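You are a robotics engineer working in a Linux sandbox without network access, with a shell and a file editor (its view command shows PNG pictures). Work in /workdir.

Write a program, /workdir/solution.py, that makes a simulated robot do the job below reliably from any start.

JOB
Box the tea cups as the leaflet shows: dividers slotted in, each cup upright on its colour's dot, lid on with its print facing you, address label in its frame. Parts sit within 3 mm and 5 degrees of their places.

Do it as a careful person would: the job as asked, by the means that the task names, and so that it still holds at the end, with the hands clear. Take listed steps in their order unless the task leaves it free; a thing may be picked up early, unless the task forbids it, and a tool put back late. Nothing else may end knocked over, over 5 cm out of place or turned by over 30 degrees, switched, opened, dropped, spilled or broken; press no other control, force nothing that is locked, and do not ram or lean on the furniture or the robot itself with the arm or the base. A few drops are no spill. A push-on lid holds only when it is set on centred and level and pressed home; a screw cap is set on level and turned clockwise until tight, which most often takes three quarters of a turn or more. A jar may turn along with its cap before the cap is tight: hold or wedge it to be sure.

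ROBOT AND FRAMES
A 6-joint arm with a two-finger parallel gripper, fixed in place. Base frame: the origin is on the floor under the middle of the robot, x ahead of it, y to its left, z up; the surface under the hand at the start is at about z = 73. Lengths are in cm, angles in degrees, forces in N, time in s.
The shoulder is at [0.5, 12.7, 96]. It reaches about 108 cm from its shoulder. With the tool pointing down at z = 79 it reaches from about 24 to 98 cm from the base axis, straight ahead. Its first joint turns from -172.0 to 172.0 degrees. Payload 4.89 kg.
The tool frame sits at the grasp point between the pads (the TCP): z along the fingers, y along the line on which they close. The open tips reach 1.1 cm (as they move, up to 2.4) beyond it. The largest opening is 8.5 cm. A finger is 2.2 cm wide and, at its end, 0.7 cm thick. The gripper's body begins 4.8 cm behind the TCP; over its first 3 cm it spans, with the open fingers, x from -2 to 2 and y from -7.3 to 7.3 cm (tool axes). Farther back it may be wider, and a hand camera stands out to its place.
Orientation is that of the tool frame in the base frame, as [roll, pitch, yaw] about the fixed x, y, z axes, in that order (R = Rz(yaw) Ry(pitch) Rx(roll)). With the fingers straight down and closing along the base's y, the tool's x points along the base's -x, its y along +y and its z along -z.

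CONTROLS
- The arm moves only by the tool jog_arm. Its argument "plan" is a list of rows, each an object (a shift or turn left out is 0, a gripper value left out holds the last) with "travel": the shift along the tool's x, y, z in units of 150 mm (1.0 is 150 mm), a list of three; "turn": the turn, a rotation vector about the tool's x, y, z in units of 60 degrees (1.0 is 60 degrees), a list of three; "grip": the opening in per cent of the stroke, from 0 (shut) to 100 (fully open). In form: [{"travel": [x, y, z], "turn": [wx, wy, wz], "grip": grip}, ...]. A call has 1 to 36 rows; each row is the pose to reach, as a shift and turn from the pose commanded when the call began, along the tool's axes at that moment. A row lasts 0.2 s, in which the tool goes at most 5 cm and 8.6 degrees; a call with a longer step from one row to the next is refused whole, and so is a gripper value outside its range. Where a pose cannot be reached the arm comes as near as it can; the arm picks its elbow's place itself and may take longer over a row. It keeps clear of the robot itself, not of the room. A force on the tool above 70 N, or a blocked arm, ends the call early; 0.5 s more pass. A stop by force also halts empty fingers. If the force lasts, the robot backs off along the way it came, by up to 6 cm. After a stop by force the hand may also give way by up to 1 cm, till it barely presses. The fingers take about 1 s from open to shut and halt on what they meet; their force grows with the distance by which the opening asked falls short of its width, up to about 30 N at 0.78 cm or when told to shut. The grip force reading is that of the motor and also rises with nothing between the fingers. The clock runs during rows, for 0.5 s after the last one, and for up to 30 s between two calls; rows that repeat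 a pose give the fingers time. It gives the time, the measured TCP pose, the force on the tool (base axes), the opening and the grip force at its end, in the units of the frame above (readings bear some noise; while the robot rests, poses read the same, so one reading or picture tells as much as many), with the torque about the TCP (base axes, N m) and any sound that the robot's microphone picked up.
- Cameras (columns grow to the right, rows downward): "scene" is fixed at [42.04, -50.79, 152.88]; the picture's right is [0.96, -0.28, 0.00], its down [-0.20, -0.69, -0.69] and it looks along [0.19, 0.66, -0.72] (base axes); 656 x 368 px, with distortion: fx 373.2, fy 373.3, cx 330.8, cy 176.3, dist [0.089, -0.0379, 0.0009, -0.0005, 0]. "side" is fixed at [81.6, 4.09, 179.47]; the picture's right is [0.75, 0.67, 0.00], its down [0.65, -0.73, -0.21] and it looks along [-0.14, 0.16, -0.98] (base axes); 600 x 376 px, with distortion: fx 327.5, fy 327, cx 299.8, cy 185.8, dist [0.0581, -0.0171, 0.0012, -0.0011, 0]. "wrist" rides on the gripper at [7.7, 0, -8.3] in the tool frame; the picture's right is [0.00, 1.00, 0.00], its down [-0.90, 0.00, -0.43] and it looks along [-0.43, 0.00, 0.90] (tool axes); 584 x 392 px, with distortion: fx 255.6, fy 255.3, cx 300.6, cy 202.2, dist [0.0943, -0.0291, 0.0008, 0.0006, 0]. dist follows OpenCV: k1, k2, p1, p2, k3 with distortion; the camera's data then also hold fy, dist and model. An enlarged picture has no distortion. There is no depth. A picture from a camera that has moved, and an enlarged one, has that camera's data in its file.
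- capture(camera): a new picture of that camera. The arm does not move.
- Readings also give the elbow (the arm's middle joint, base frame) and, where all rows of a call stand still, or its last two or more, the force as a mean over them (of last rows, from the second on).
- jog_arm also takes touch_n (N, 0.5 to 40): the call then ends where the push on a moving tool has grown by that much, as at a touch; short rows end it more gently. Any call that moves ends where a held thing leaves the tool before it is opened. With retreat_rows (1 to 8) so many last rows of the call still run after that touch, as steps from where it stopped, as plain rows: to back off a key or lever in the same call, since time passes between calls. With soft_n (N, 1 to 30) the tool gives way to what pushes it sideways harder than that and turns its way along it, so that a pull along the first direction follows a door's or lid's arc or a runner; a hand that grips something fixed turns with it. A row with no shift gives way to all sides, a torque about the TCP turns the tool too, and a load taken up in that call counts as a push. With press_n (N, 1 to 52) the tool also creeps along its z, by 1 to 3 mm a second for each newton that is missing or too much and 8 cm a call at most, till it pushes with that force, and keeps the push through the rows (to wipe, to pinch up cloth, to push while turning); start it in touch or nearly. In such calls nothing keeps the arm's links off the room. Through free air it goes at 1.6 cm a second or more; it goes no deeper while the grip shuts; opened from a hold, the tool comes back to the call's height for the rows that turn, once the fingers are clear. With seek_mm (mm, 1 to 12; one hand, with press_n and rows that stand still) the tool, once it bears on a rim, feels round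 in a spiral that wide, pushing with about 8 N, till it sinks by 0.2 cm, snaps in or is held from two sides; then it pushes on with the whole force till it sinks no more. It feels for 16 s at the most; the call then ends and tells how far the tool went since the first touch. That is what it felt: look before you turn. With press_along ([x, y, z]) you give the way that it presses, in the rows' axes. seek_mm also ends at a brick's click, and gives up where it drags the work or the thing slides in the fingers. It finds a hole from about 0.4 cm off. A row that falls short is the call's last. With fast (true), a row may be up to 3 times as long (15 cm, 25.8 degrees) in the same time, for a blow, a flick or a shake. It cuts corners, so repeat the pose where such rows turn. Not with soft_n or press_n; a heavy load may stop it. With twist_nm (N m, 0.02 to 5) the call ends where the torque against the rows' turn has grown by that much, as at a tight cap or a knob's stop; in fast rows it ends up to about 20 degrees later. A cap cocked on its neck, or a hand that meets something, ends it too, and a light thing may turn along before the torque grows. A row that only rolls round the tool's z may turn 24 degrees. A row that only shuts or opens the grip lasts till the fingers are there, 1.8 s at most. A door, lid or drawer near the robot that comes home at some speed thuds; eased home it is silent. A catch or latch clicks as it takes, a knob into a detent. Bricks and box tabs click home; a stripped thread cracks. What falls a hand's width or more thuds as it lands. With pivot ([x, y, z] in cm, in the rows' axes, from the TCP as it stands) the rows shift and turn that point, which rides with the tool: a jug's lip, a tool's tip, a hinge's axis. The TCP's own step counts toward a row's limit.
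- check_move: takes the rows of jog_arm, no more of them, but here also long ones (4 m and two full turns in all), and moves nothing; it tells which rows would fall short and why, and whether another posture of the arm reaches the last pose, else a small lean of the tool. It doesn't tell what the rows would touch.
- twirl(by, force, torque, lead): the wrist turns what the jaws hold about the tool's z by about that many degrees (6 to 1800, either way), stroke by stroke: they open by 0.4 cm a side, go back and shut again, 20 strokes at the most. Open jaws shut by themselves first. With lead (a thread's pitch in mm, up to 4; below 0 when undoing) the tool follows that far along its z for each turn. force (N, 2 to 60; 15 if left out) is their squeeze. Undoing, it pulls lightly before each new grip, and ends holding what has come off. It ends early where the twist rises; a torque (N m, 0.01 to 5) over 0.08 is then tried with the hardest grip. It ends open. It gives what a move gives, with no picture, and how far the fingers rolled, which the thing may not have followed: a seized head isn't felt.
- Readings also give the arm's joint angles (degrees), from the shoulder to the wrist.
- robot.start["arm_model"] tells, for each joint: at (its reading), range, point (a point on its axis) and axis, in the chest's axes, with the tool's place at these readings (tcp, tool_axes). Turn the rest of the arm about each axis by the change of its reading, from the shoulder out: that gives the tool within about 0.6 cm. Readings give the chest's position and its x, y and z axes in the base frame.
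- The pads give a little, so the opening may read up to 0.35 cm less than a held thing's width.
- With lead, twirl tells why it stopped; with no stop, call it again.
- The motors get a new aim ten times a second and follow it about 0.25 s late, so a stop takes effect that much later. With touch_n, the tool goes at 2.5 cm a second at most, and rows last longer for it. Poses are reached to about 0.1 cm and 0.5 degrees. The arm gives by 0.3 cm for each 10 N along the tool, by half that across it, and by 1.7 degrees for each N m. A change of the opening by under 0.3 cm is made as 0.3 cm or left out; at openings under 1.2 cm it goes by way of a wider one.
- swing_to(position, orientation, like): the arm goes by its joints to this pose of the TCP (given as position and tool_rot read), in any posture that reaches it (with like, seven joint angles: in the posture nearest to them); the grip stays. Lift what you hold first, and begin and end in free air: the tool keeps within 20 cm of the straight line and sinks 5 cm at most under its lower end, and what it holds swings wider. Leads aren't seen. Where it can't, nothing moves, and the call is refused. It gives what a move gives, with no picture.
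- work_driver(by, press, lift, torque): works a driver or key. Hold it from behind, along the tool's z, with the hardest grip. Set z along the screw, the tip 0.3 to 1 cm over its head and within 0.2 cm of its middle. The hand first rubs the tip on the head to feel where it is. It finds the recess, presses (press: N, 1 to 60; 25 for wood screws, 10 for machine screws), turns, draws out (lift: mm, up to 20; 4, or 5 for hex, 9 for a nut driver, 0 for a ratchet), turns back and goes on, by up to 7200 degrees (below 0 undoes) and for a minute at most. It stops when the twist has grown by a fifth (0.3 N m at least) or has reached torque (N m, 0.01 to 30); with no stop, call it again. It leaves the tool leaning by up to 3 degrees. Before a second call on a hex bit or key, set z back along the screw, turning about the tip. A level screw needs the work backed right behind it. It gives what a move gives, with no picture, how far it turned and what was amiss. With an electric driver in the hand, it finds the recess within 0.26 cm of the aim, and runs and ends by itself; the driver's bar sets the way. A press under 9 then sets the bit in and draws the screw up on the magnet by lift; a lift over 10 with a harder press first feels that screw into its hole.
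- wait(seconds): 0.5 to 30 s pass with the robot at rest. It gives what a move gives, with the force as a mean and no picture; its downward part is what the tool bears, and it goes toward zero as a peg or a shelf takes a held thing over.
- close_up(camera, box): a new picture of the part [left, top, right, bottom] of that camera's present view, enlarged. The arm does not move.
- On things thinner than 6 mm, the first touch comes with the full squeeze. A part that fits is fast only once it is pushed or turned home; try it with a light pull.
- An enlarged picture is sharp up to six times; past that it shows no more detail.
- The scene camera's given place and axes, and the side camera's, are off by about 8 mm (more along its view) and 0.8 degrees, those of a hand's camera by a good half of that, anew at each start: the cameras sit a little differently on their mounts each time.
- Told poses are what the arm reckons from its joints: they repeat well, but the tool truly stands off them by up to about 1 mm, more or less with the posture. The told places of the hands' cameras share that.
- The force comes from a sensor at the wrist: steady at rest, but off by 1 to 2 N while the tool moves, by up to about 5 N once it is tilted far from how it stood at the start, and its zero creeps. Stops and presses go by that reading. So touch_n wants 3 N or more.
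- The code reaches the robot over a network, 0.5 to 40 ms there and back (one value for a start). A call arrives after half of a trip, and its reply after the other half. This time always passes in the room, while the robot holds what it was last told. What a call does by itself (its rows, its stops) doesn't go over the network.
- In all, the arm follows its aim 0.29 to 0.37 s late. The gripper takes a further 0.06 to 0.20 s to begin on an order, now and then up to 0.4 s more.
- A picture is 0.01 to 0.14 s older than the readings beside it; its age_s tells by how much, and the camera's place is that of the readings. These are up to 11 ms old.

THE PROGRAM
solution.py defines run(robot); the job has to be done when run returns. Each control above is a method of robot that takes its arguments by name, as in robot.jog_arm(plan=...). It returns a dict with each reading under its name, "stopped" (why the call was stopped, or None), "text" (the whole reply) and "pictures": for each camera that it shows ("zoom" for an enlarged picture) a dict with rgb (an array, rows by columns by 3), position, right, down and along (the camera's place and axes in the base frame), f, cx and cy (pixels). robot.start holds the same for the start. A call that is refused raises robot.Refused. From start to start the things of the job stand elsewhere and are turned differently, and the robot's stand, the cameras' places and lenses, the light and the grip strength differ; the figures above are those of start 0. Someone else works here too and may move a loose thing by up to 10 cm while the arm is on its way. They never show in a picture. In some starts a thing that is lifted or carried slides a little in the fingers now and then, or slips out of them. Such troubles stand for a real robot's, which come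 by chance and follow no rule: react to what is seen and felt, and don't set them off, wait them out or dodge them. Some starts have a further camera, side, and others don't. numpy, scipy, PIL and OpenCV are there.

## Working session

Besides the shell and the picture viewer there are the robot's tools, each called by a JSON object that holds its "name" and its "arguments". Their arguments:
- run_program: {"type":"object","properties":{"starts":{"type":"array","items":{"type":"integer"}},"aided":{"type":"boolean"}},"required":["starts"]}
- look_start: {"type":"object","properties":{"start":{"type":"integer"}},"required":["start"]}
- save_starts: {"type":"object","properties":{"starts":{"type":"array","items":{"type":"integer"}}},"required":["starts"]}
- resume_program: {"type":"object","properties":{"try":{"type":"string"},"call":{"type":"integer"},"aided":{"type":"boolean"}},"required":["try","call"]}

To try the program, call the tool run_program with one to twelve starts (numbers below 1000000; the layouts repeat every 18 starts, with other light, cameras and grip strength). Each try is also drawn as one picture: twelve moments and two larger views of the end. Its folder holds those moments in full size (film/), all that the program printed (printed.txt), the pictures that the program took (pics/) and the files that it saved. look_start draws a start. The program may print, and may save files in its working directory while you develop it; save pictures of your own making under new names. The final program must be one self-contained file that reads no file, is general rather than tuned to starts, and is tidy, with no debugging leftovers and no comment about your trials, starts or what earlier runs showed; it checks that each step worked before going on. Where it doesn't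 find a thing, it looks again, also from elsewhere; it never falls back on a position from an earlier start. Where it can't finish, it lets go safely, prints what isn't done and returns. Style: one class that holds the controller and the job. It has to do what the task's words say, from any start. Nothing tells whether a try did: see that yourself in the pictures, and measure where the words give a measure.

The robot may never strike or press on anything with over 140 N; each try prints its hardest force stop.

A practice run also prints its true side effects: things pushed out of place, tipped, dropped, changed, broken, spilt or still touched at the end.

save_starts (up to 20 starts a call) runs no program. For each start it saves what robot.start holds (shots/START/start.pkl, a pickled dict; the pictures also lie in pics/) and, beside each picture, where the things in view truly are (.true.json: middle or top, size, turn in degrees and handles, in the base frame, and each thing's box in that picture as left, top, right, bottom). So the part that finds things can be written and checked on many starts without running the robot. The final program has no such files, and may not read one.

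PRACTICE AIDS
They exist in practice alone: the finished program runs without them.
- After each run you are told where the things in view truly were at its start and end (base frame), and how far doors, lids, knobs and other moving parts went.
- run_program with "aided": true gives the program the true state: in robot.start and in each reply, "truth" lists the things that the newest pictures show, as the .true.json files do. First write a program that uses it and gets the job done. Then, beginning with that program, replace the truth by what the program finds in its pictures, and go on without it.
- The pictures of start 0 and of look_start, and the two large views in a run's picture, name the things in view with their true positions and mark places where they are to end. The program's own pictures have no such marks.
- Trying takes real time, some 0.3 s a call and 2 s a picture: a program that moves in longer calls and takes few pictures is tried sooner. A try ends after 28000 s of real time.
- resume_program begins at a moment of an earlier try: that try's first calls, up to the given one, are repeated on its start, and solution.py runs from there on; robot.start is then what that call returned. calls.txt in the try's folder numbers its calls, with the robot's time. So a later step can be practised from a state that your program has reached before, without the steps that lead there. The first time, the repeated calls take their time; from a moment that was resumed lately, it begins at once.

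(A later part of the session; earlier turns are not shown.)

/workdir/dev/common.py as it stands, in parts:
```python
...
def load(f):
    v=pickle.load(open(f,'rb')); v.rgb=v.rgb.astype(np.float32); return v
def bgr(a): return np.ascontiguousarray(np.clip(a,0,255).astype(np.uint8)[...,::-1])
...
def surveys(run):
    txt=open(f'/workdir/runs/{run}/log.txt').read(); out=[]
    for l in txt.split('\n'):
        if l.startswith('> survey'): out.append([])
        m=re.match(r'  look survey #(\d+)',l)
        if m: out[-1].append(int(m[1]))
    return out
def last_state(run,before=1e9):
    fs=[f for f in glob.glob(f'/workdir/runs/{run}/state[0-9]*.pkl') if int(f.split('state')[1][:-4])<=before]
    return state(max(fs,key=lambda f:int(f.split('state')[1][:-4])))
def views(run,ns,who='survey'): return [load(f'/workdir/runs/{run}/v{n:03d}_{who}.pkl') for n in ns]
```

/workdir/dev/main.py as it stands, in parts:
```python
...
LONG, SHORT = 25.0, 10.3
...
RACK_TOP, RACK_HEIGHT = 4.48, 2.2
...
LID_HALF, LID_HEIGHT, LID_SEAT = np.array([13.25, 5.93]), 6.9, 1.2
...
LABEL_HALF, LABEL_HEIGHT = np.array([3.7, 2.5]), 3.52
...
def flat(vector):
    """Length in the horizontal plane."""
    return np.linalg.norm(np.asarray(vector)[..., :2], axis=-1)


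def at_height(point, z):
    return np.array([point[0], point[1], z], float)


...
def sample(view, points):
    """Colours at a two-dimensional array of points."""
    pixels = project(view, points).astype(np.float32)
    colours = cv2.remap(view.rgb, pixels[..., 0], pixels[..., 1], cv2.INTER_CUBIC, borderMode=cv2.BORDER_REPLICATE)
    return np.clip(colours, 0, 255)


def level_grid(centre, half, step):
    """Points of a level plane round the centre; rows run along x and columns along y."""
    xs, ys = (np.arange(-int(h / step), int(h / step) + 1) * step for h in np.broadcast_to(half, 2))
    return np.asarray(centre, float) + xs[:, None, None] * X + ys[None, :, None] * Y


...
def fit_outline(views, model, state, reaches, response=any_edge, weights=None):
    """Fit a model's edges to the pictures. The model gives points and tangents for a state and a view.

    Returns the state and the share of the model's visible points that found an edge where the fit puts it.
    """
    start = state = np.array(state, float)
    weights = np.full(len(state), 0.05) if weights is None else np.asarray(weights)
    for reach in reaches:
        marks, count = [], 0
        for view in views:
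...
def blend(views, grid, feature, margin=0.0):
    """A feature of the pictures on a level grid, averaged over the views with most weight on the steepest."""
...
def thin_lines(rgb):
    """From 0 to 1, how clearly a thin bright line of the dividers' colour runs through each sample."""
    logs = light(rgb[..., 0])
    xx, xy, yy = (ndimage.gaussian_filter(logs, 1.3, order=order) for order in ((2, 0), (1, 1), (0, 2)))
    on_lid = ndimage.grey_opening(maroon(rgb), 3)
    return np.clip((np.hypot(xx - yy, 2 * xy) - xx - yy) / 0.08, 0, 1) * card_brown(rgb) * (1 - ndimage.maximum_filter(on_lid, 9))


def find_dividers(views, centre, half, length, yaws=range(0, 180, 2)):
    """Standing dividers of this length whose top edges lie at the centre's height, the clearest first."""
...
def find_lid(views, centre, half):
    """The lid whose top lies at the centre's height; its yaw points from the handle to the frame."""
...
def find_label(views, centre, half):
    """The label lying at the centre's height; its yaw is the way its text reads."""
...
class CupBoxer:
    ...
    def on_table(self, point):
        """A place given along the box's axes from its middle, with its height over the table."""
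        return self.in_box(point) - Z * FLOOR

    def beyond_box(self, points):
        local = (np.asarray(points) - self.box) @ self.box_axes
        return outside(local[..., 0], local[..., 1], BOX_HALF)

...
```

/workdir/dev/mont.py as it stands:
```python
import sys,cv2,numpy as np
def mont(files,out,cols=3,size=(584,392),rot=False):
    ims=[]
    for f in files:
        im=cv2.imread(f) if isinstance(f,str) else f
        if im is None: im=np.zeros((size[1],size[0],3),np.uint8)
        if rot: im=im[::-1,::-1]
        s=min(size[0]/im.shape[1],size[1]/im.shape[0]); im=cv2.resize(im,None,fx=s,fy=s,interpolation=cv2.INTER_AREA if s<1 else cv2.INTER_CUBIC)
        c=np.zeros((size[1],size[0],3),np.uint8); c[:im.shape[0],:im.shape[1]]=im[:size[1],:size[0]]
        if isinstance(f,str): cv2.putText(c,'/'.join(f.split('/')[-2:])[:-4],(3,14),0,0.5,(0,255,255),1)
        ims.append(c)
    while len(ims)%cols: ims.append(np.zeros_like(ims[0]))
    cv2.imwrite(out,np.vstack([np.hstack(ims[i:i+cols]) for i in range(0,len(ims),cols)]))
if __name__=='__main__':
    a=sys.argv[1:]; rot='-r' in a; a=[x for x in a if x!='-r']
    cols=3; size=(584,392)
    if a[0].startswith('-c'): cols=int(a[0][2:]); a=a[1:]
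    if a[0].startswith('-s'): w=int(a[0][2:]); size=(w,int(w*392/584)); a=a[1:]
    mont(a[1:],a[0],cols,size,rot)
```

View /workdir/runs/045_start54/film.png

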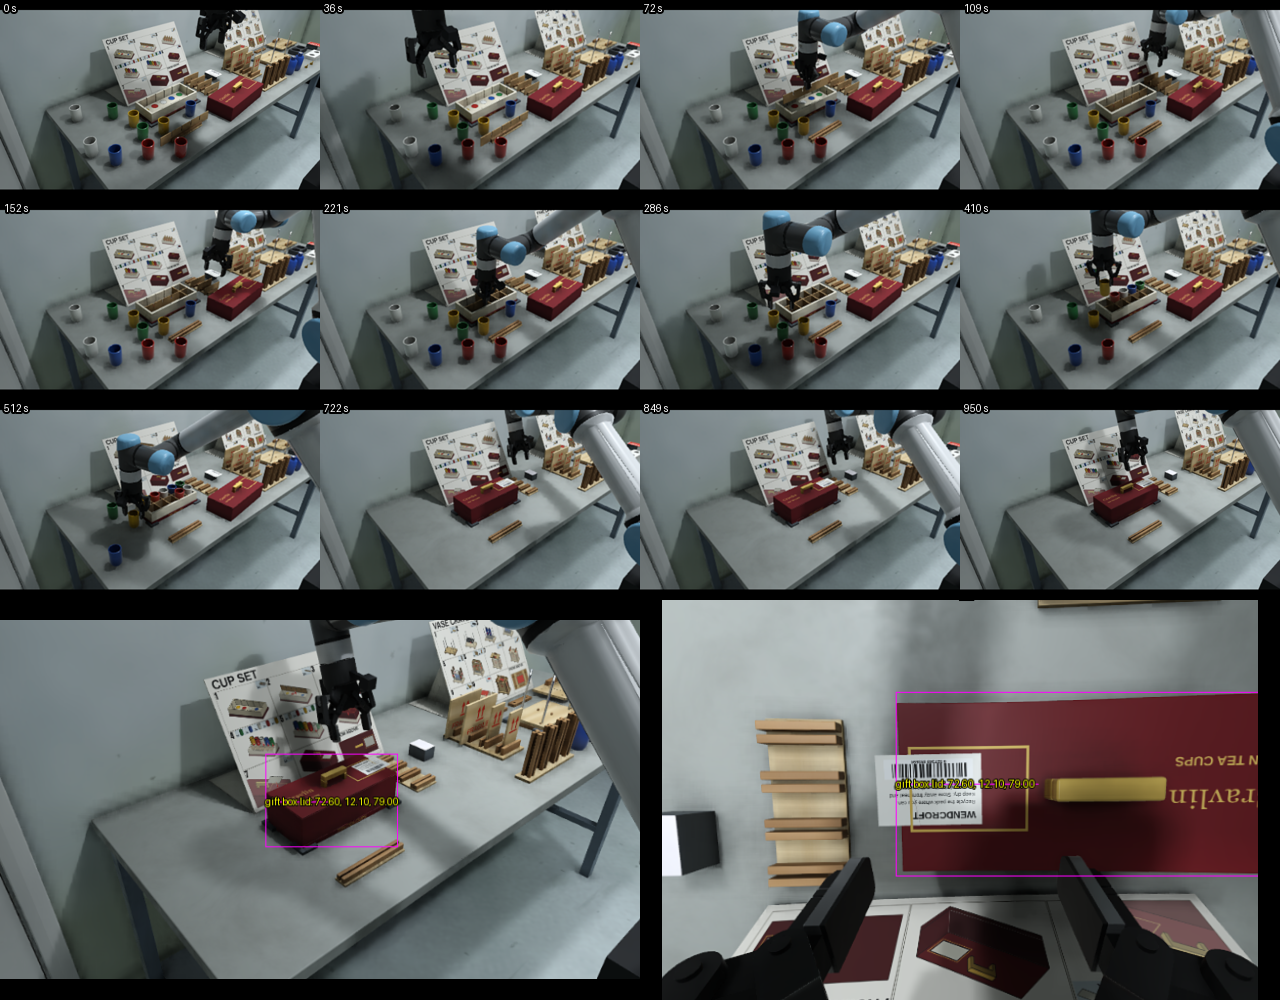

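```bash
cd /workdir && grep -n -A22 '> survey' runs/045_start63/log.txt | grep -v '#[0-9]* t\|look' | head -5; grep -n '   <' runs/045_start63/log.txt | grep -v colour | cut -c1-200 | head -70; ls runs/045_start63 | head -30; cat dev/common.py dev/pk.py
```

```text
23:> survey #20
40-   < {place=[50.28, 51.48, 79.21] axis=[0.0, 0.0, 1.0] colour=yellow share=1.00 score=0.93}
41-   < {place=[78.2, 48.73, 79.21] axis=[0.0, 0.0, 1.0] colour=white share=0.98 score=0.91}
42-   < {place=[94.56, 46.99, 79.21] axis=[0.0, 0.0, 1.0] colour=white share=0.99 score=0.91}
43-   < {place=[48.76, 42.91, 79.21] axis=[0.0, 0.0, 1.0] colour=red share=0.80 score=0.90}
50:   < {place=[55.1, 23.01, 77.49] yaw=90.00 length=25.00 score=0.74}
51:   < {place=[81.02, -6.75, 77.49] yaw=90.00 length=10.30 score=0.52}
52:   < {place=[56.04, -6.24, 79.91] yaw=267.00 score=1.05 axes=R[0.0, 0.0, -93.0]}
53:   < {place=[95.09, 58.86, 76.53] yaw=0.00 score=0.88}
54:   < {place=[84.3, 17.56, 73.51] yaw=2.00 score=0.78}
161:   < {place=[55.22, 25.77, 77.49] yaw=88.00 length=10.30 score=0.63}
162:   < {place=[76.58, -6.75, 77.49] yaw=90.00 length=10.30 score=0.47}
163:   < {place=[56.04, -6.24, 79.91] yaw=267.00 score=1.06 axes=R[0.0, 0.0, -93.0]}
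164:   < {place=[94.19, 58.71, 76.53] yaw=0.00 score=0.89}
165:   < {place=[84.3, 17.56, 73.51] yaw=2.00 score=0.78}
208:   < {place=[55.22, 25.77, 77.49] yaw=88.00 length=10.30 score=0.63}
209:   < {place=[54.38, 20.97, 77.49] yaw=88.00 length=10.30 score=0.57}
210:   < {place=[56.04, -6.24, 79.91] yaw=267.00 score=1.06 axes=R[0.0, 0.0, -93.0]}
211:   < {place=[95.09, 58.86, 76.53] yaw=0.00 score=0.89}
212:   < {place=[84.3, 17.56, 73.51] yaw=2.00 score=0.78}
255:   < {place=[54.38, 25.65, 77.49] yaw=92.00 length=10.30 score=0.62}
256:   < {place=[55.22, 20.01, 77.49] yaw=92.00 length=10.30 score=0.56}
257:   < {place=[56.04, -6.24, 79.91] yaw=267.00 score=1.08 axes=R[0.0, 0.0, -93.0]}
258:   < {place=[95.09, 58.86, 76.53] yaw=0.00 score=0.90}
259:   < {place=[84.3, 17.56, 73.51] yaw=2.00 score=0.78}
325:   < {place=[67.58, -6.99, 77.49] yaw=90.00 length=10.30 score=0.50}
326:   < {place=[72.02, -6.99, 77.49] yaw=90.00 length=10.30 score=0.50}
327:   < {place=[76.58, -6.99, 77.49] yaw=90.00 length=10.30 score=0.49}
328:   < {place=[54.86, 26.25, 77.49] yaw=92.00 length=10.30 score=0.46}
329:   < {place=[80.3, -6.15, 77.49] yaw=90.00 length=10.30 score=0.46}
330:   < None
331:   < {place=[76.19, -18.24, 76.53] yaw=0.00 score=0.76}
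332:   < {place=[84.3, 17.56, 73.51] yaw=2.00 score=0.78}
812:   < {place=[55.22, 25.65, 77.49] yaw=88.00 length=10.30 score=0.61}
813:   < {place=[54.26, 19.77, 77.49] yaw=86.00 length=10.30 score=0.58}
814:   < {place=[56.04, -6.24, 79.91] yaw=267.00 score=1.07 axes=R[0.0, 0.0, -93.0]}
815:   < {place=[95.09, 58.71, 76.53] yaw=0.00 score=0.88}
816:   < {place=[84.3, 17.56, 73.51] yaw=2.00 score=0.78}
927:   < {place=[54.26, 24.93, 77.49] yaw=94.00 length=10.30 score=0.63}
928:   < {place=[55.22, 20.01, 77.49] yaw=92.00 length=10.30 score=0.57}
929:   < {place=[72.79, 17.01, 81.91] yaw=270.00 score=1.02 axes=R[0.0, 0.0, -90.0]}
930:   < {place=[95.09, 58.71, 76.53] yaw=0.00 score=0.87}
931:   < {place=[84.3, 17.56, 73.51] yaw=2.00 score=0.78}
997:   < {place=[54.74, 25.41, 77.49] yaw=88.00 length=10.30 score=0.51}
998:   < {place=[54.74, 20.85, 77.49] yaw=92.00 length=10.30 score=0.50}
999:   < {place=[80.3, -6.27, 77.49] yaw=90.00 length=10.30 score=0.47}
1000:   < {place=[72.79, 17.26, 79.91] yaw=270.00 score=1.01 axes=R[0.0, 0.0, -90.0]}
1001:   < {place=[104.54, 68.01, 76.53] yaw=196.00 score=0.73}
1002:   < {place=[84.3, 17.56, 73.51] yaw=2.00 score=0.78}
1053:   < {place=[55.34, 25.41, 77.49] yaw=92.00 length=10.30 score=0.62}
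1054:   < {place=[54.38, 19.89, 77.49] yaw=88.00 length=10.30 score=0.58}
1055:   < {place=[72.79, 17.01, 81.91] yaw=270.00 score=1.08 axes=R[0.0, 0.0, -90.0]}
1056:   < {place=[95.09, 58.86, 76.53] yaw=0.00 score=0.85}
1057:   < {place=[84.3, 17.56, 73.51] yaw=2.00 score=0.78}
1121:   < {place=[54.86, 26.13, 77.49] yaw=92.00 length=10.30 score=0.53}
1122:   < {place=[80.3, -6.27, 77.49] yaw=90.00 length=10.30 score=0.46}
1123:   < {place=[72.79, 17.26, 79.91] yaw=270.00 score=1.00 axes=R[0.0, 0.0, -90.0]}
1124:   < {place=[104.09, 67.86, 76.53] yaw=196.00 score=0.71}
1125:   < {place=[84.3, 17.56, 73.51] yaw=2.00 score=0.78}
calls.txt
film
film.png
log.txt
pics
printed.txt
solution.py
state109.pkl
state130.pkl
state170.pkl
state186.pkl
state204.pkl
state221.pkl
state235.pkl
state248.pkl
state262.pkl
state276.pkl
state290.pkl
state315.pkl
state329.pkl
state342.pkl
state355.pkl
state36.pkl
state368.pkl
state387.pkl
state418.pkl
state445.pkl
state486.pkl
state513.pkl
state52.pkl
from main import *
import pickle,glob,re,json
from mont import mont
def load(f):
    v=pickle.load(open(f,'rb')); v.rgb=v.rgb.astype(np.float32); return v
def bgr(a): return np.ascontiguousarray(np.clip(a,0,255).astype(np.uint8)[...,::-1])
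def state(f):
    j=CupBoxer.__new__(CupBoxer); j.__dict__.update(pickle.load(open(f,'rb'))); return j
def surveys(run):
    txt=open(f'/workdir/runs/{run}/log.txt').read(); out=[]
    for l in txt.split('\n'):
        if l.startswith('> survey'): out.append([])
        m=re.match(r'  look survey #(\d+)',l)
        if m: out[-1].append(int(m[1]))
    return out
def last_state(run,before=1e9):
    fs=[f for f in glob.glob(f'/workdir/runs/{run}/state[0-9]*.pkl') if int(f.split('state')[1][:-4])<=before]
    return state(max(fs,key=lambda f:int(f.split('state')[1][:-4])))
def views(run,ns,who='survey'): return [load(f'/workdir/runs/{run}/v{n:03d}_{who}.pkl') for n in ns]
import sys,pickle,cv2,numpy as np
sys.path.insert(0,'/workdir/dev')
from mont import mont
a=sys.argv[1:]; cols=3; size=(584,392)
if a[0].startswith('-c'): cols=int(a[0][2:]); a=a[1:]
if a[0].startswith('-s'): w=int(a[0][2:]); size=(w,int(w*392/584)); a=a[1:]
ims=[]
for f in a[1:]:
    v=pickle.load(open(f,'rb')); im=np.ascontiguousarray(np.clip(v.rgb,0,255).astype(np.uint8)[...,::-1])
    cv2.putText(im,f.split('/')[-1][:-4],(3,14),0,0.5,(0,255,255),1); ims.append(im)
mont(ims,a[0],cols,size)
```

View /workdir/runs/045_start63/film.png

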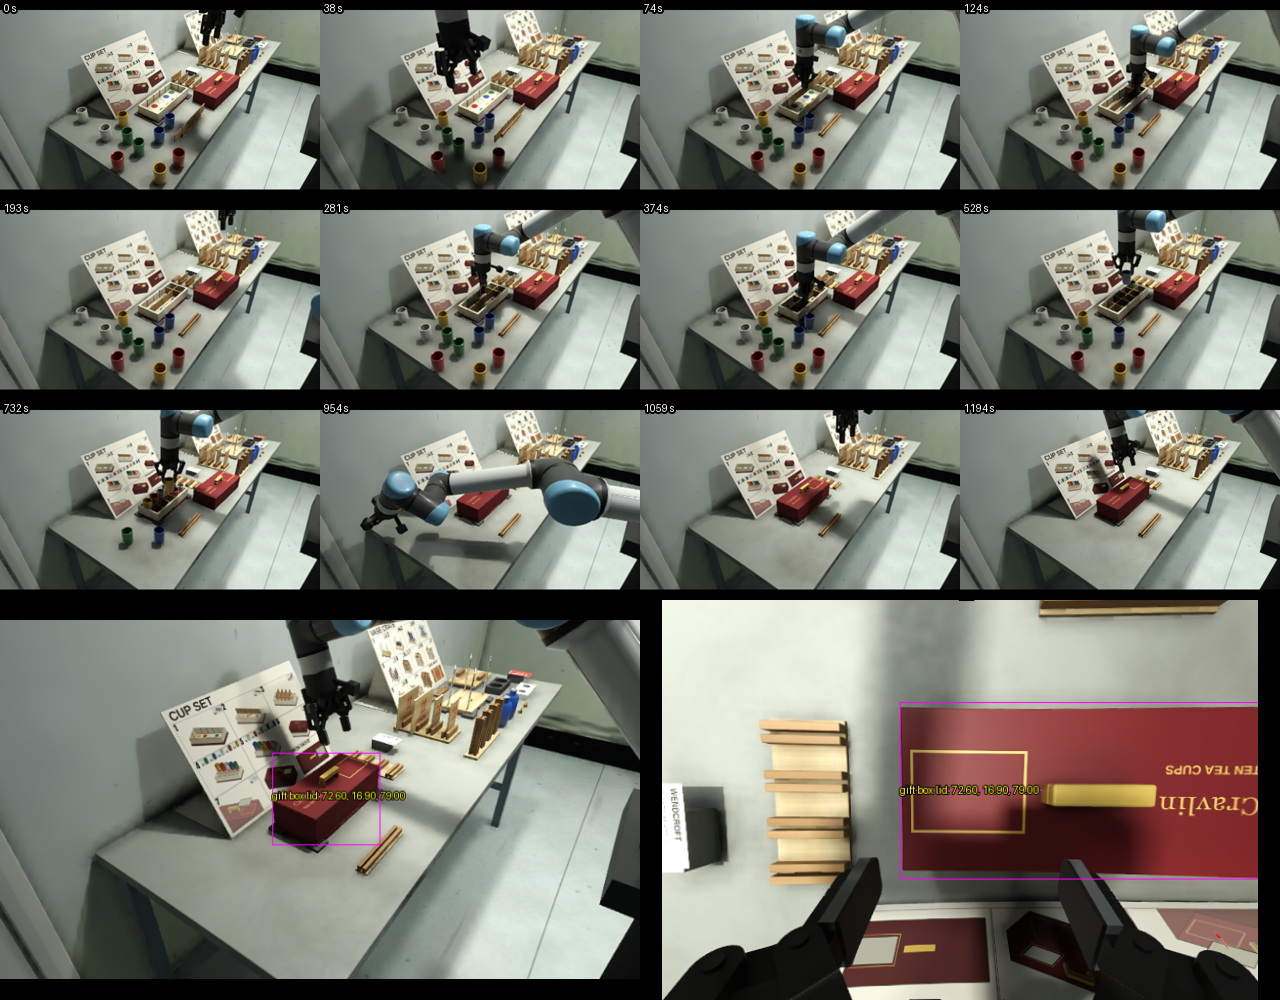

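```bash
cd /workdir && python3 dev/pk.py -c4 -s450 v/m.png $(ls runs/045_start63/v0[23]*survey.pkl | head -8); cat runs/045_start63/log.txt | sed -n 18,24p | cut -c1-250
```

```text
    #17 t 22.3 13  [74.76, 1.92, 94.1] [180.0, -15.9, -179.9] F [-0.6, 0.1, 1.5] M [-0.04, -0.11, 0.01] o 8.53 0.1 
  look calibrate #18
    #19 t 25.1 10  [74.8, 32.05, 94.05] [-179.9, -16.0, -179.9] F [0.6, -0.5, 1.5] M [0.06, 0.04, -0.01] o 8.53 0.1 
  look calibrate #20
< [72.54, 17.01, 74.31] -0.01 [-0.05 -0.19 -0.78  0.1   0.18 -0.77] [1.01 1.03 0.95] ['green', 'blue', 'white', 'red', 'yellow', 'white', 'red', 'yellow', 'green', 'blue']
> survey #20
    #21 t 31.2 16  [58.79, -12.94, 106.24] [-179.9, -8.3, 180.0] F [0.5, 0.2, 1.2] M [-0.03, 0.07, 0.01] o 8.53 0.0 
```

View /workdir/v/m.png

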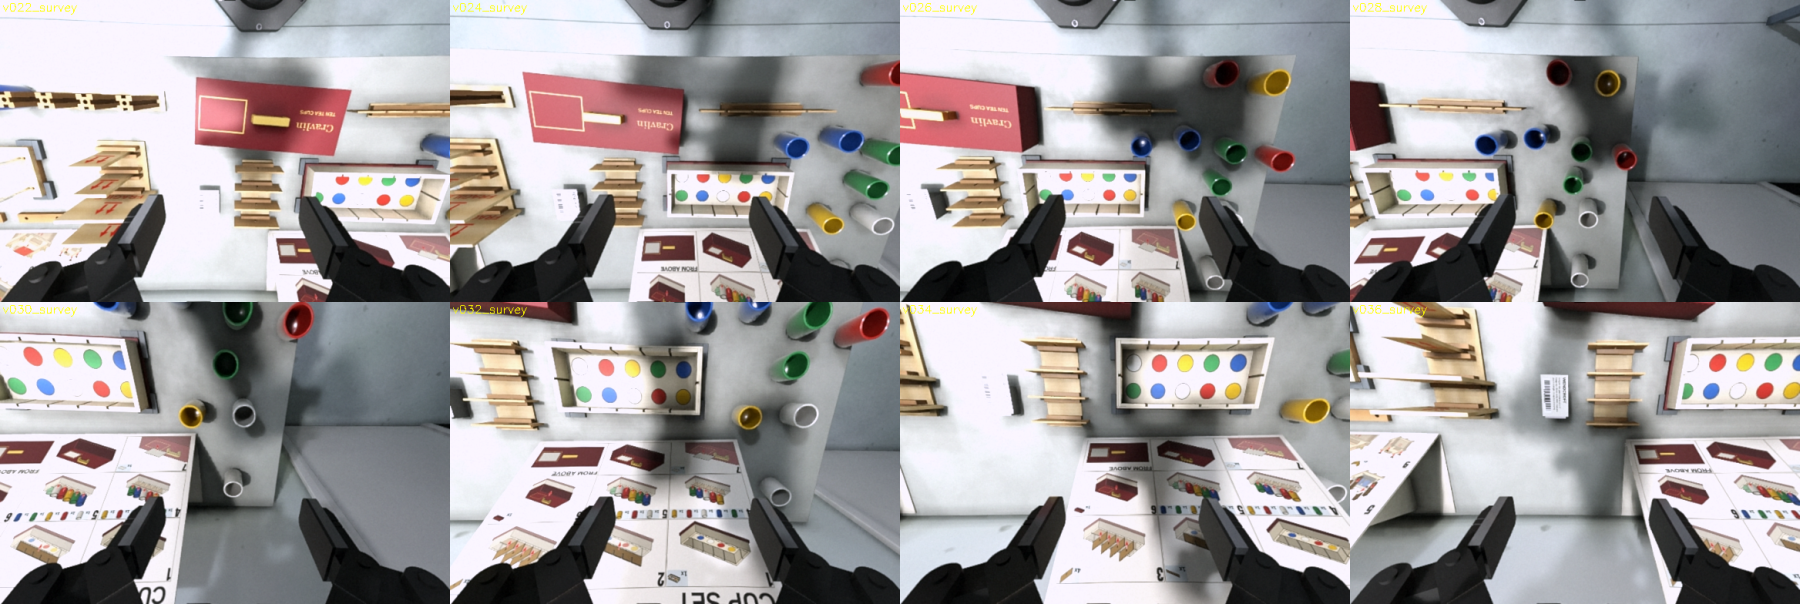

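```bash
cd /workdir && cat > dev/ev.py <<'EOF'
from common import *
import sys,time
runs=[r.split('/')[-1] for p in ('033','037','038','045') for r in sorted(glob.glob('/workdir/runs/%s_*'%p))]
def first(run):
    ns=surveys(run)[0]; j=last_state(run,ns[-1]+1); return j,views(run,ns)
if __name__=='__main__':
  for run in runs[int(sys.argv[1])::2]:
    try: j,vs=first(run)
    except Exception as e: print(run,e); continue
    clip=np.mean([np.mean(v.rgb.min(-1)>240) for v in vs]); med=np.median([np.median(v.rgb) for v in vs])
    half=np.array([31,46])
    lab=find_label(vs,j.on_table([-4,0,LABEL_HEIGHT]),half-2)
    ds=find_dividers(vs,j.on_table([-4,0,RACK_TOP]),(26,42),SHORT)
    true=[j.on_table([x,-24,0]) for x in (-5,-0.5,4,8.5)]
    t=[max([d.score for d in ds if flat(d.place-p)<1.2],default=0) for p in true]
    f=[d.score for d in ds if min(flat(d.place-p) for p in true)>1.2 and flat(d.place-j.on_table([-17.5,6,0]))>12.5 and j.beyond_box(d.place)>0]
    lid=find_lid(vs,at_height(j.on_table([-2,0,0]),j.table+LID_HEIGHT),half+4)
    print(run,'clip %.2f med %3d'%(clip,med),'label %.2f %4.1f'%(lab.score,flat(lab.place-j.on_table([3.55,-35.1,0]))),'shorts',np.round(t,2),'false %.2f'%max(f,default=0),'lid %.2f'%lid.score,flush=True)
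EOF
cd dev && (python3 ev.py 0 > /tmp/e0 & python3 ev.py 1 > /tmp/e1; wait); sort -k3 /tmp/e0 /tmp/e1
```

```text
033_start18 clip 0.00 med  89 label 1.35  0.2 shorts [0.85 0.82 0.81 0.84] false 0.00 lid 1.70
037_start30 clip 0.00 med  97 label 1.32  0.2 shorts [0.84 0.88 0.89 0.82] false 0.00 lid 1.70
033_start24 clip 0.00 med  98 label 1.30  0.2 shorts [0.77 0.79 0.67 0.75] false 0.00 lid 1.66
037_start36 clip 0.00 med  98 label 1.39  0.2 shorts [0.84 0.79 0.81 0.82] false 0.00 lid 1.61
038_start43 clip 0.00 med 100 label 1.34  0.2 shorts [0.84 0.79 0.78 0.8 ] false 0.00 lid 1.53
038_start42 clip 0.00 med 102 label 1.35  0.2 shorts [0.84 0.78 0.79 0.82] false 0.00 lid 1.55
037_start40 clip 0.00 med 103 label 1.36  0.2 shorts [0.81 0.76 0.87 0.78] false 0.00 lid 1.52
037_start41 clip 0.00 med 105 label 1.35  0.2 shorts [0.82 0.78 0.8  0.75] false 0.00 lid 1.72
045_start62 clip 0.00 med 105 label 1.44  0.2 shorts [0.8  0.82 0.86 0.83] false 0.00 lid 1.54
033_start28 clip 0.00 med 106 label 1.33  0.2 shorts [0.75 0.83 0.84 0.85] false 0.00 lid 1.55
045_start64 clip 0.00 med 106 label 1.37  0.1 shorts [0.76 0.84 0.86 0.89] false 0.00 lid 1.63
038_start48 clip 0.00 med 107 label 1.26  0.2 shorts [0.79 0.86 0.84 0.76] false 0.31 lid 1.70
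037_start32 clip 0.00 med 107 label 1.35  0.2 shorts [0.78 0.84 0.88 0.86] false 0.31 lid 1.71
038_start44 clip 0.00 med 107 label 1.41  0.2 shorts [0.82 0.84 0.87 0.78] false 0.00 lid 1.60
033_start27 clip 0.00 med 108 label 1.35  0.2 shorts [0.83 0.77 0.81 0.82] false 0.00 lid 1.60
037_start35 clip 0.00 med 111 label 1.31  0.2 shorts [0.82 0.83 0.87 0.87] false 0.00 lid 1.49
038_start52 clip 0.00 med 111 label 1.33  0.2 shorts [0.82 0.83 0.8  0.83] false 0.00 lid 1.65
045_start54 clip 0.00 med 112 label 1.33  0.2 shorts [0.83 0.83 0.8  0.84] false 0.00 lid 1.73
037_start34 clip 0.00 med 112 label 1.36  0.2 shorts [0.8  0.79 0.74 0.78] false 0.00 lid 1.52
033_start19 clip 0.00 med 113 label 1.27  0.2 shorts [0.76 0.81 0.82 0.73] false 0.00 lid 1.57
045_start61 clip 0.00 med 113 label 1.34  0.2 shorts [0.83 0.78 0.84 0.8 ] false 0.00 lid 1.58
037_start33 clip 0.00 med 114 label 1.35  0.1 shorts [0.76 0.84 0.83 0.83] false 0.33 lid 1.54
038_start50 clip 0.00 med 115 label 1.35  0.2 shorts [0.78 0.77 0.84 0.76] false 0.00 lid 1.46
037_start39 clip 0.00 med 115 label 1.41  0.2 shorts [0.83 0.77 0.86 0.82] false 0.00 lid 1.34
045_start56 clip 0.00 med 117 label 1.25  0.3 shorts [0.85 0.84 0.82 0.76] false 0.33 lid 1.65
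045_start58 clip 0.00 med 117 label 1.34  0.1 shorts [0.77 0.84 0.85 0.83] false 0.00 lid 1.57
045_start57 clip 0.00 med 118 label 1.31  0.2 shorts [0.78 0.77 0.82 0.77] false 0.00 lid 1.29
045_start60 clip 0.00 med 118 label 1.34  0.1 shorts [0.81 0.81 0.75 0.81] false 0.00 lid 1.51
033_start29 clip 0.00 med 118 label 1.35  0.2 shorts [0.8  0.81 0.84 0.84] false 0.00 lid 1.58
037_start31 clip 0.00 med 119 label 1.31  0.2 shorts [0.79 0.79 0.85 0.82] false 0.00 lid 1.57
045_start55 clip 0.00 med 120 label 1.31  0.2 shorts [0.82 0.8  0.87 0.8 ] false 0.00 lid 1.56
038_start47 clip 0.00 med 121 label 1.32  0.1 shorts [0.8  0.79 0.82 0.81] false 0.00 lid 1.53
038_start51 clip 0.00 med 121 label 1.32  0.2 shorts [0.81 0.78 0.88 0.82] false 0.36 lid 1.58
038_start45 clip 0.00 med 121 label 1.38  0.2 shorts [0.84 0.78 0.85 0.82] false 0.00 lid 1.60
033_start25 clip 0.00 med 125 label 1.32  0.1 shorts [0.8  0.8  0.77 0.8 ] false 0.00 lid 1.56
033_start26 clip 0.00 med 125 label 1.37  0.2 shorts [0.78 0.81 0.85 0.77] false 0.00 lid 1.67
037_start37 clip 0.00 med 127 label 1.20  0.2 shorts [0.72 0.83 0.83 0.74] false 0.00 lid 1.47
033_start20 clip 0.00 med 129 label 1.24  0.2 shorts [0.83 0.82 0.82 0.75] false 0.32 lid 1.60
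037_start38 clip 0.00 med 130 label 1.28  0.2 shorts [0.78 0.72 0.78 0.64] false 0.32 lid 1.31
033_start21 clip 0.00 med 134 label 1.32  0.2 shorts [0.8  0.8  0.85 0.83] false 0.00 lid 1.40
045_start65 clip 0.00 med 137 label 1.29  0.2 shorts [0.77 0.77 0.82 0.84] false 0.00 lid 1.25
038_start49 clip 0.00 med 140 label 1.28  0.2 shorts [0.79 0.78 0.84 0.8 ] false 0.00 lid 1.49
038_start46 clip 0.01 med 125 label 1.32  0.2 shorts [0.8  0.81 0.86 0.85] false 0.00 lid 1.49
045_start59 clip 0.03 med 143 label 1.29  0.2 shorts [0.73 0.81 0.74 0.76] false 0.00 lid 1.43
033_start22 clip 0.03 med 148 label 1.23  0.2 shorts [0.69 0.76 0.8  0.75] false 0.00 lid 1.33
033_start23 clip 0.05 med 142 label 1.21  0.1 shorts [0.73 0.77 0.7  0.78] false 0.00 lid 1.49
038_start53 clip 0.13 med 166 label 0.80  0.2 shorts [0.61 0.67 0.69 0.66] false 0.00 lid 1.28
045_start63 clip 0.19 med 155 label 0.89 79.3 shorts [0.   0.   0.4  0.52] false 0.41 lid 1.05
```

```bash
cd /workdir/dev && cat > t1.py <<'EOF'
from ev import *
j,vs=first('045_start63')
grid=level_grid(j.on_table([2,-24,RACK_TOP]),(11,9),0.12)
ims=[];fs=[]
for k in (0,1,5,6,7):
    rgb=sample(vs[k],grid); ims.append(bgr(rgb)); fs.append(bgr(np.dstack([thin_lines(rgb)*255]*3)))
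    if k in (6,7): print(np.round(rgb[66:80,75]).astype(int).tolist())
ims.append(bgr(np.dstack([blend(vs,grid,thin_lines)*255]*3)))
mont(ims+fs,'/workdir/v/m.png',6,(300,366))
EOF
python3 t1.py
```

```text
[[221, 188, 161], [220, 188, 161], [230, 201, 170], [247, 232, 199], [255, 254, 220], [236, 224, 189], [157, 133, 98], [94, 69, 38], [129, 103, 79], [184, 156, 135], [193, 165, 142], [198, 170, 143], [202, 171, 144], [186, 154, 124]]
[[208, 175, 147], [212, 179, 152], [216, 186, 155], [242, 220, 185], [252, 246, 209], [248, 236, 205], [130, 113, 82], [75, 54, 24], [122, 95, 71], [163, 134, 112], [180, 149, 125], [187, 158, 133], [190, 160, 135], [171, 140, 113]]
```

View /workdir/v/m.png

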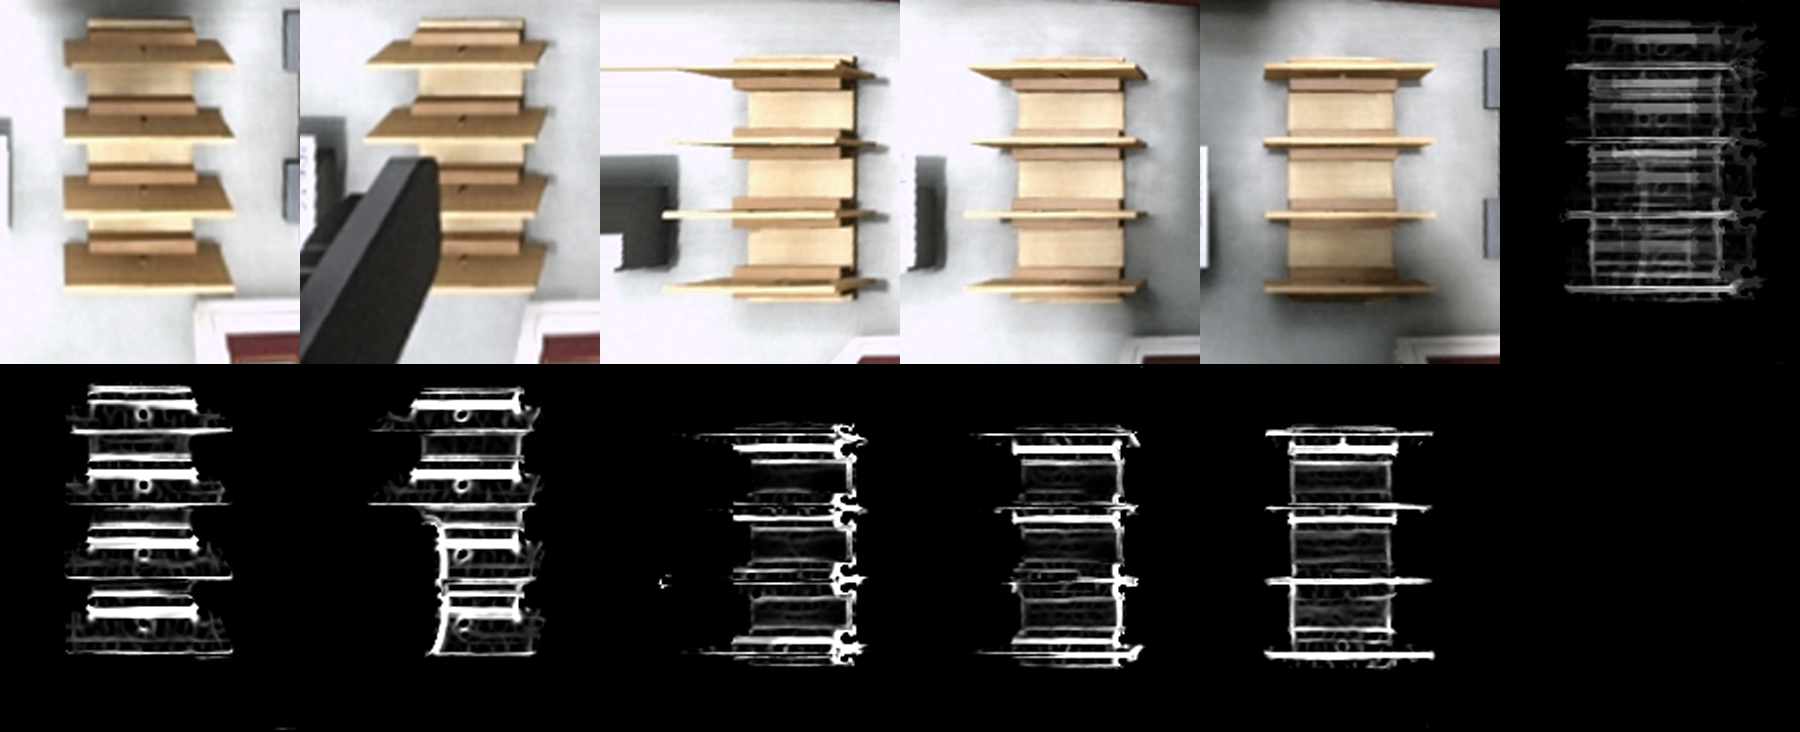

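{"name": "save_starts", "arguments": {"starts": [100,101,102,103,104,105,106,107,108,109,110,111,112,113,114,115,116,117,118,119]}}

```text
shots/100: start.pkl, pics/000_scene.true.json, pics/000_wrist.true.json, pics/000_side.true.json
shots/101: start.pkl, pics/000_scene.true.json, pics/000_wrist.true.json, pics/000_side.true.json
shots/102: start.pkl, pics/000_scene.true.json, pics/000_wrist.true.json, pics/000_side.true.json
shots/103: start.pkl, pics/000_scene.true.json, pics/000_wrist.true.json, pics/000_side.true.json
shots/104: start.pkl, pics/000_scene.true.json, pics/000_wrist.true.json, pics/000_side.true.json
shots/105: start.pkl, pics/000_scene.true.json, pics/000_wrist.true.json, pics/000_side.true.json
shots/106: start.pkl, pics/000_scene.true.json, pics/000_wrist.true.json, pics/000_side.true.json
shots/107: start.pkl, pics/000_scene.true.json, pics/000_wrist.true.json, pics/000_side.true.json
shots/108: start.pkl, pics/000_scene.true.json, pics/000_wrist.true.json, pics/000_side.true.json
shots/109: start.pkl, pics/000_scene.true.json, pics/000_wrist.true.json, pics/000_side.true.json
shots/110: start.pkl, pics/000_scene.true.json, pics/000_wrist.true.json, pics/000_side.true.json
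shots/111: start.pkl, pics/000_scene.true.json, pics/000_wrist.true.json, pics/000_side.true.json
shots/112: start.pkl, pics/000_scene.true.json, pics/000_wrist.true.json, pics/000_side.true.json
shots/113: start.pkl, pics/000_scene.true.json, pics/000_wrist.true.json, pics/000_side.true.json
shots/114: start.pkl, pics/000_scene.true.json, pics/000_wrist.true.json, pics/000_side.true.json
shots/115: start.pkl, pics/000_scene.true.json, pics/000_wrist.true.json, pics/000_side.true.json
shots/116: start.pkl, pics/000_scene.true.json, pics/000_wrist.true.json, pics/000_side.true.json
shots/117: start.pkl, pics/000_scene.true.json, pics/000_wrist.true.json, pics/000_side.true.json
shots/118: start.pkl, pics/000_scene.true.json, pics/000_wrist.true.json, pics/000_side.true.json
shots/119: start.pkl, pics/000_scene.true.json, pics/000_wrist.true.json, pics/000_side.true.json
```

{"name": "save_starts", "arguments": {"starts": [120,121,122,123,124,125,126,127,128,129,130,131,132,133,134,135,136,137,138,139]}}

```text
shots/120: start.pkl, pics/000_scene.true.json, pics/000_wrist.true.json, pics/000_side.true.json
shots/121: start.pkl, pics/000_scene.true.json, pics/000_wrist.true.json, pics/000_side.true.json
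shots/122: start.pkl, pics/000_scene.true.json, pics/000_wrist.true.json, pics/000_side.true.json
shots/123: start.pkl, pics/000_scene.true.json, pics/000_wrist.true.json, pics/000_side.true.json
shots/124: start.pkl, pics/000_scene.true.json, pics/000_wrist.true.json, pics/000_side.true.json
shots/125: start.pkl, pics/000_scene.true.json, pics/000_wrist.true.json, pics/000_side.true.json
shots/126: start.pkl, pics/000_scene.true.json, pics/000_wrist.true.json, pics/000_side.true.json
shots/127: start.pkl, pics/000_scene.true.json, pics/000_wrist.true.json, pics/000_side.true.json
shots/128: start.pkl, pics/000_scene.true.json, pics/000_wrist.true.json, pics/000_side.true.json
shots/129: start.pkl, pics/000_scene.true.json, pics/000_wrist.true.json, pics/000_side.true.json
shots/130: start.pkl, pics/000_scene.true.json, pics/000_wrist.true.json, pics/000_side.true.json
shots/131: start.pkl, pics/000_scene.true.json, pics/000_wrist.true.json, pics/000_side.true.json
shots/132: start.pkl, pics/000_scene.true.json, pics/000_wrist.true.json, pics/000_side.true.json
shots/133: start.pkl, pics/000_scene.true.json, pics/000_wrist.true.json, pics/000_side.true.json
shots/134: start.pkl, pics/000_scene.true.json, pics/000_wrist.true.json, pics/000_side.true.json
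shots/135: start.pkl, pics/000_scene.true.json, pics/000_wrist.true.json, pics/000_side.true.json
shots/136: start.pkl, pics/000_scene.true.json, pics/000_wrist.true.json, pics/000_side.true.json
shots/137: start.pkl, pics/000_scene.true.json, pics/000_wrist.true.json, pics/000_side.true.json
shots/138: start.pkl, pics/000_scene.true.json, pics/000_wrist.true.json, pics/000_side.true.json
shots/139: start.pkl, pics/000_scene.true.json, pics/000_wrist.true.json, pics/000_side.true.json
```

{"name": "save_starts", "arguments": {"starts": [140,141,142,143,144,145,146,147,148,149,150,151,152,153,154,155,156,157,158,159]}}

```text
shots/140: start.pkl, pics/000_scene.true.json, pics/000_wrist.true.json, pics/000_side.true.json
shots/141: start.pkl, pics/000_scene.true.json, pics/000_wrist.true.json, pics/000_side.true.json
shots/142: start.pkl, pics/000_scene.true.json, pics/000_wrist.true.json, pics/000_side.true.json
shots/143: start.pkl, pics/000_scene.true.json, pics/000_wrist.true.json, pics/000_side.true.json
shots/144: start.pkl, pics/000_scene.true.json, pics/000_wrist.true.json, pics/000_side.true.json
shots/145: start.pkl, pics/000_scene.true.json, pics/000_wrist.true.json, pics/000_side.true.json
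shots/146: start.pkl, pics/000_scene.true.json, pics/000_wrist.true.json, pics/000_side.true.json
shots/147: start.pkl, pics/000_scene.true.json, pics/000_wrist.true.json, pics/000_side.true.json
shots/148: start.pkl, pics/000_scene.true.json, pics/000_wrist.true.json, pics/000_side.true.json
shots/149: start.pkl, pics/000_scene.true.json, pics/000_wrist.true.json, pics/000_side.true.json
shots/150: start.pkl, pics/000_scene.true.json, pics/000_wrist.true.json, pics/000_side.true.json
shots/151: start.pkl, pics/000_scene.true.json, pics/000_wrist.true.json, pics/000_side.true.json
shots/152: start.pkl, pics/000_scene.true.json, pics/000_wrist.true.json, pics/000_side.true.json
shots/153: start.pkl, pics/000_scene.true.json, pics/000_wrist.true.json, pics/000_side.true.json
shots/154: start.pkl, pics/000_scene.true.json, pics/000_wrist.true.json, pics/000_side.true.json
shots/155: start.pkl, pics/000_scene.true.json, pics/000_wrist.true.json, pics/000_side.true.json
shots/156: start.pkl, pics/000_scene.true.json, pics/000_wrist.true.json, pics/000_side.true.json
shots/157: start.pkl, pics/000_scene.true.json, pics/000_wrist.true.json, pics/000_side.true.json
shots/158: start.pkl, pics/000_scene.true.json, pics/000_wrist.true.json, pics/000_side.true.json
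shots/159: start.pkl, pics/000_scene.true.json, pics/000_wrist.true.json, pics/000_side.true.json
```

{"name": "save_starts", "arguments": {"starts": [160,161,162,163,164,165,166,167,168,169,170,171,172,173,174,175,176,177,178,179]}}

```text
shots/160: start.pkl, pics/000_scene.true.json, pics/000_wrist.true.json, pics/000_side.true.json
shots/161: start.pkl, pics/000_scene.true.json, pics/000_wrist.true.json, pics/000_side.true.json
shots/162: start.pkl, pics/000_scene.true.json, pics/000_wrist.true.json, pics/000_side.true.json
shots/163: start.pkl, pics/000_scene.true.json, pics/000_wrist.true.json, pics/000_side.true.json
shots/164: start.pkl, pics/000_scene.true.json, pics/000_wrist.true.json, pics/000_side.true.json
shots/165: start.pkl, pics/000_scene.true.json, pics/000_wrist.true.json, pics/000_side.true.json
shots/166: start.pkl, pics/000_scene.true.json, pics/000_wrist.true.json, pics/000_side.true.json
shots/167: start.pkl, pics/000_scene.true.json, pics/000_wrist.true.json, pics/000_side.true.json
shots/168: start.pkl, pics/000_scene.true.json, pics/000_wrist.true.json, pics/000_side.true.json
shots/169: start.pkl, pics/000_scene.true.json, pics/000_wrist.true.json, pics/000_side.true.json
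shots/170: start.pkl, pics/000_scene.true.json, pics/000_wrist.true.json, pics/000_side.true.json
shots/171: start.pkl, pics/000_scene.true.json, pics/000_wrist.true.json, pics/000_side.true.json
shots/172: start.pkl, pics/000_scene.true.json, pics/000_wrist.true.json, pics/000_side.true.json
shots/173: start.pkl, pics/000_scene.true.json, pics/000_wrist.true.json, pics/000_side.true.json
shots/174: start.pkl, pics/000_scene.true.json, pics/000_wrist.true.json, pics/000_side.true.json
shots/175: start.pkl, pics/000_scene.true.json, pics/000_wrist.true.json, pics/000_side.true.json
shots/176: start.pkl, pics/000_scene.true.json, pics/000_wrist.true.json, pics/000_side.true.json
shots/177: start.pkl, pics/000_scene.true.json, pics/000_wrist.true.json, pics/000_side.true.json
shots/178: start.pkl, pics/000_scene.true.json, pics/000_wrist.true.json, pics/000_side.true.json
shots/179: start.pkl, pics/000_scene.true.json, pics/000_wrist.true.json, pics/000_side.true.json
```

{"name": "save_starts", "arguments": {"starts": [180,181,182,183,184,185,186,187,188,189,190,191,192,193,194,195,196,197,53,63]}}

```text
shots/180: start.pkl, pics/000_scene.true.json, pics/000_wrist.true.json, pics/000_side.true.json
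shots/181: start.pkl, pics/000_scene.true.json, pics/000_wrist.true.json, pics/000_side.true.json
shots/182: start.pkl, pics/000_scene.true.json, pics/000_wrist.true.json, pics/000_side.true.json
shots/183: start.pkl, pics/000_scene.true.json, pics/000_wrist.true.json, pics/000_side.true.json
shots/184: start.pkl, pics/000_scene.true.json, pics/000_wrist.true.json, pics/000_side.true.json
shots/185: start.pkl, pics/000_scene.true.json, pics/000_wrist.true.json, pics/000_side.true.json
shots/186: start.pkl, pics/000_scene.true.json, pics/000_wrist.true.json, pics/000_side.true.json
shots/187: start.pkl, pics/000_scene.true.json, pics/000_wrist.true.json, pics/000_side.true.json
shots/188: start.pkl, pics/000_scene.true.json, pics/000_wrist.true.json, pics/000_side.true.json
shots/189: start.pkl, pics/000_scene.true.json, pics/000_wrist.true.json, pics/000_side.true.json
shots/190: start.pkl, pics/000_scene.true.json, pics/000_wrist.true.json, pics/000_side.true.json
shots/191: start.pkl, pics/000_scene.true.json, pics/000_wrist.true.json, pics/000_side.true.json
shots/192: start.pkl, pics/000_scene.true.json, pics/000_wrist.true.json, pics/000_side.true.json
shots/193: start.pkl, pics/000_scene.true.json, pics/000_wrist.true.json, pics/000_side.true.json
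shots/194: start.pkl, pics/000_scene.true.json, pics/000_wrist.true.json, pics/000_side.true.json
shots/195: start.pkl, pics/000_scene.true.json, pics/000_wrist.true.json, pics/000_side.true.json
shots/196: start.pkl, pics/000_scene.true.json, pics/000_wrist.true.json, pics/000_side.true.json
shots/197: start.pkl, pics/000_scene.true.json, pics/000_wrist.true.json, pics/000_side.true.json
shots/53: start.pkl, pics/000_scene.true.json, pics/000_wrist.true.json, pics/000_side.true.json
shots/63: start.pkl, pics/000_scene.true.json, pics/000_wrist.true.json, pics/000_side.true.json
```

```bash
cd /workdir/dev && cat > t2.py <<'EOF'
from common import *
rows=[]
for s in list(range(100,198))+[53,63]:
    st=pickle.load(open(f'/workdir/shots/{s}/start.pkl','rb')); im=np.asarray(st['pictures']['wrist']['rgb'])
    g=im.astype(np.float32); lo=g.min(-1)
    noise=np.median(np.abs(g[...,1]-cv2.medianBlur(g[...,1],3)))
    m=np.median((g[:250]+1)/(g[:250]+1).mean(-1,keepdims=True),axis=(0,1))
    rows.append((np.percentile(g[...,1],85),s,np.median(g),np.mean(lo>240),noise,m,im))
rows.sort(key=lambda r:r[0])
for r in rows[:6]+rows[-12:]: print(r[1],'p85 %d med %d clip %.2f noise %.1f'%(r[0],r[2],r[3],r[4]),r[5].round(2))
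print([(r[1],r[5].round(2).tolist()) for r in sorted(rows,key=lambda r:-np.abs(r[5]-1).max())[:5]])
ims=[]
for r in rows[:4]+rows[-8:]:
    im=bgr(r[6]); cv2.putText(im,str(r[1]),(3,24),0,1,(0,0,255),2); ims.append(im)
mont(ims,'/workdir/v/m.png',4,(400,268))
EOF
python3 t2.py
```

```text
167 p85 121 med 77 clip 0.00 noise 0.0 [0.94 1.04 1.02]
157 p85 133 med 92 clip 0.00 noise 0.0 [0.92 1.02 1.06]
193 p85 142 med 94 clip 0.00 noise 1.0 [0.94 1.02 1.04]
141 p85 143 med 98 clip 0.00 noise 0.0 [0.97 1.03 1.  ]
175 p85 145 med 106 clip 0.00 noise 0.0 [0.94 1.03 1.02]
171 p85 146 med 80 clip 0.00 noise 1.0 [0.91 1.04 1.05]
194 p85 197 med 141 clip 0.00 noise 0.0 [0.93 1.03 1.04]
183 p85 201 med 143 clip 0.00 noise 1.0 [0.96 1.01 1.03]
166 p85 202 med 141 clip 0.00 noise 1.0 [0.93 1.02 1.04]
178 p85 204 med 151 clip 0.01 noise 1.0 [0.95 1.   1.05]
148 p85 205 med 136 clip 0.00 noise 0.0 [0.96 1.04 1.  ]
110 p85 215 med 119 clip 0.00 noise 1.0 [0.99 1.04 0.97]
187 p85 216 med 168 clip 0.02 noise 0.0 [0.96 1.02 1.02]
121 p85 217 med 141 clip 0.00 noise 1.0 [0.9  1.02 1.08]
189 p85 225 med 151 clip 0.01 noise 0.0 [0.95 1.03 1.01]
130 p85 228 med 155 clip 0.04 noise 0.0 [0.95 1.02 1.03]
63 p85 243 med 151 clip 0.05 noise 0.0 [1.   1.04 0.96]
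53 p85 251 med 177 clip 0.10 noise 0.0 [0.94 1.03 1.03]
[(115, [0.8500000238418579, 1.0299999713897705, 1.1200000047683716]), (146, [0.8500000238418579, 1.0299999713897705, 1.1200000047683716]), (134, [0.8600000143051147, 1.0299999713897705, 1.1100000143051147]), (170, [0.8600000143051147, 1.0099999904632568, 1.1200000047683716]), (138, [0.8799999952316284, 1.0199999809265137, 1.100000023841858])]
```

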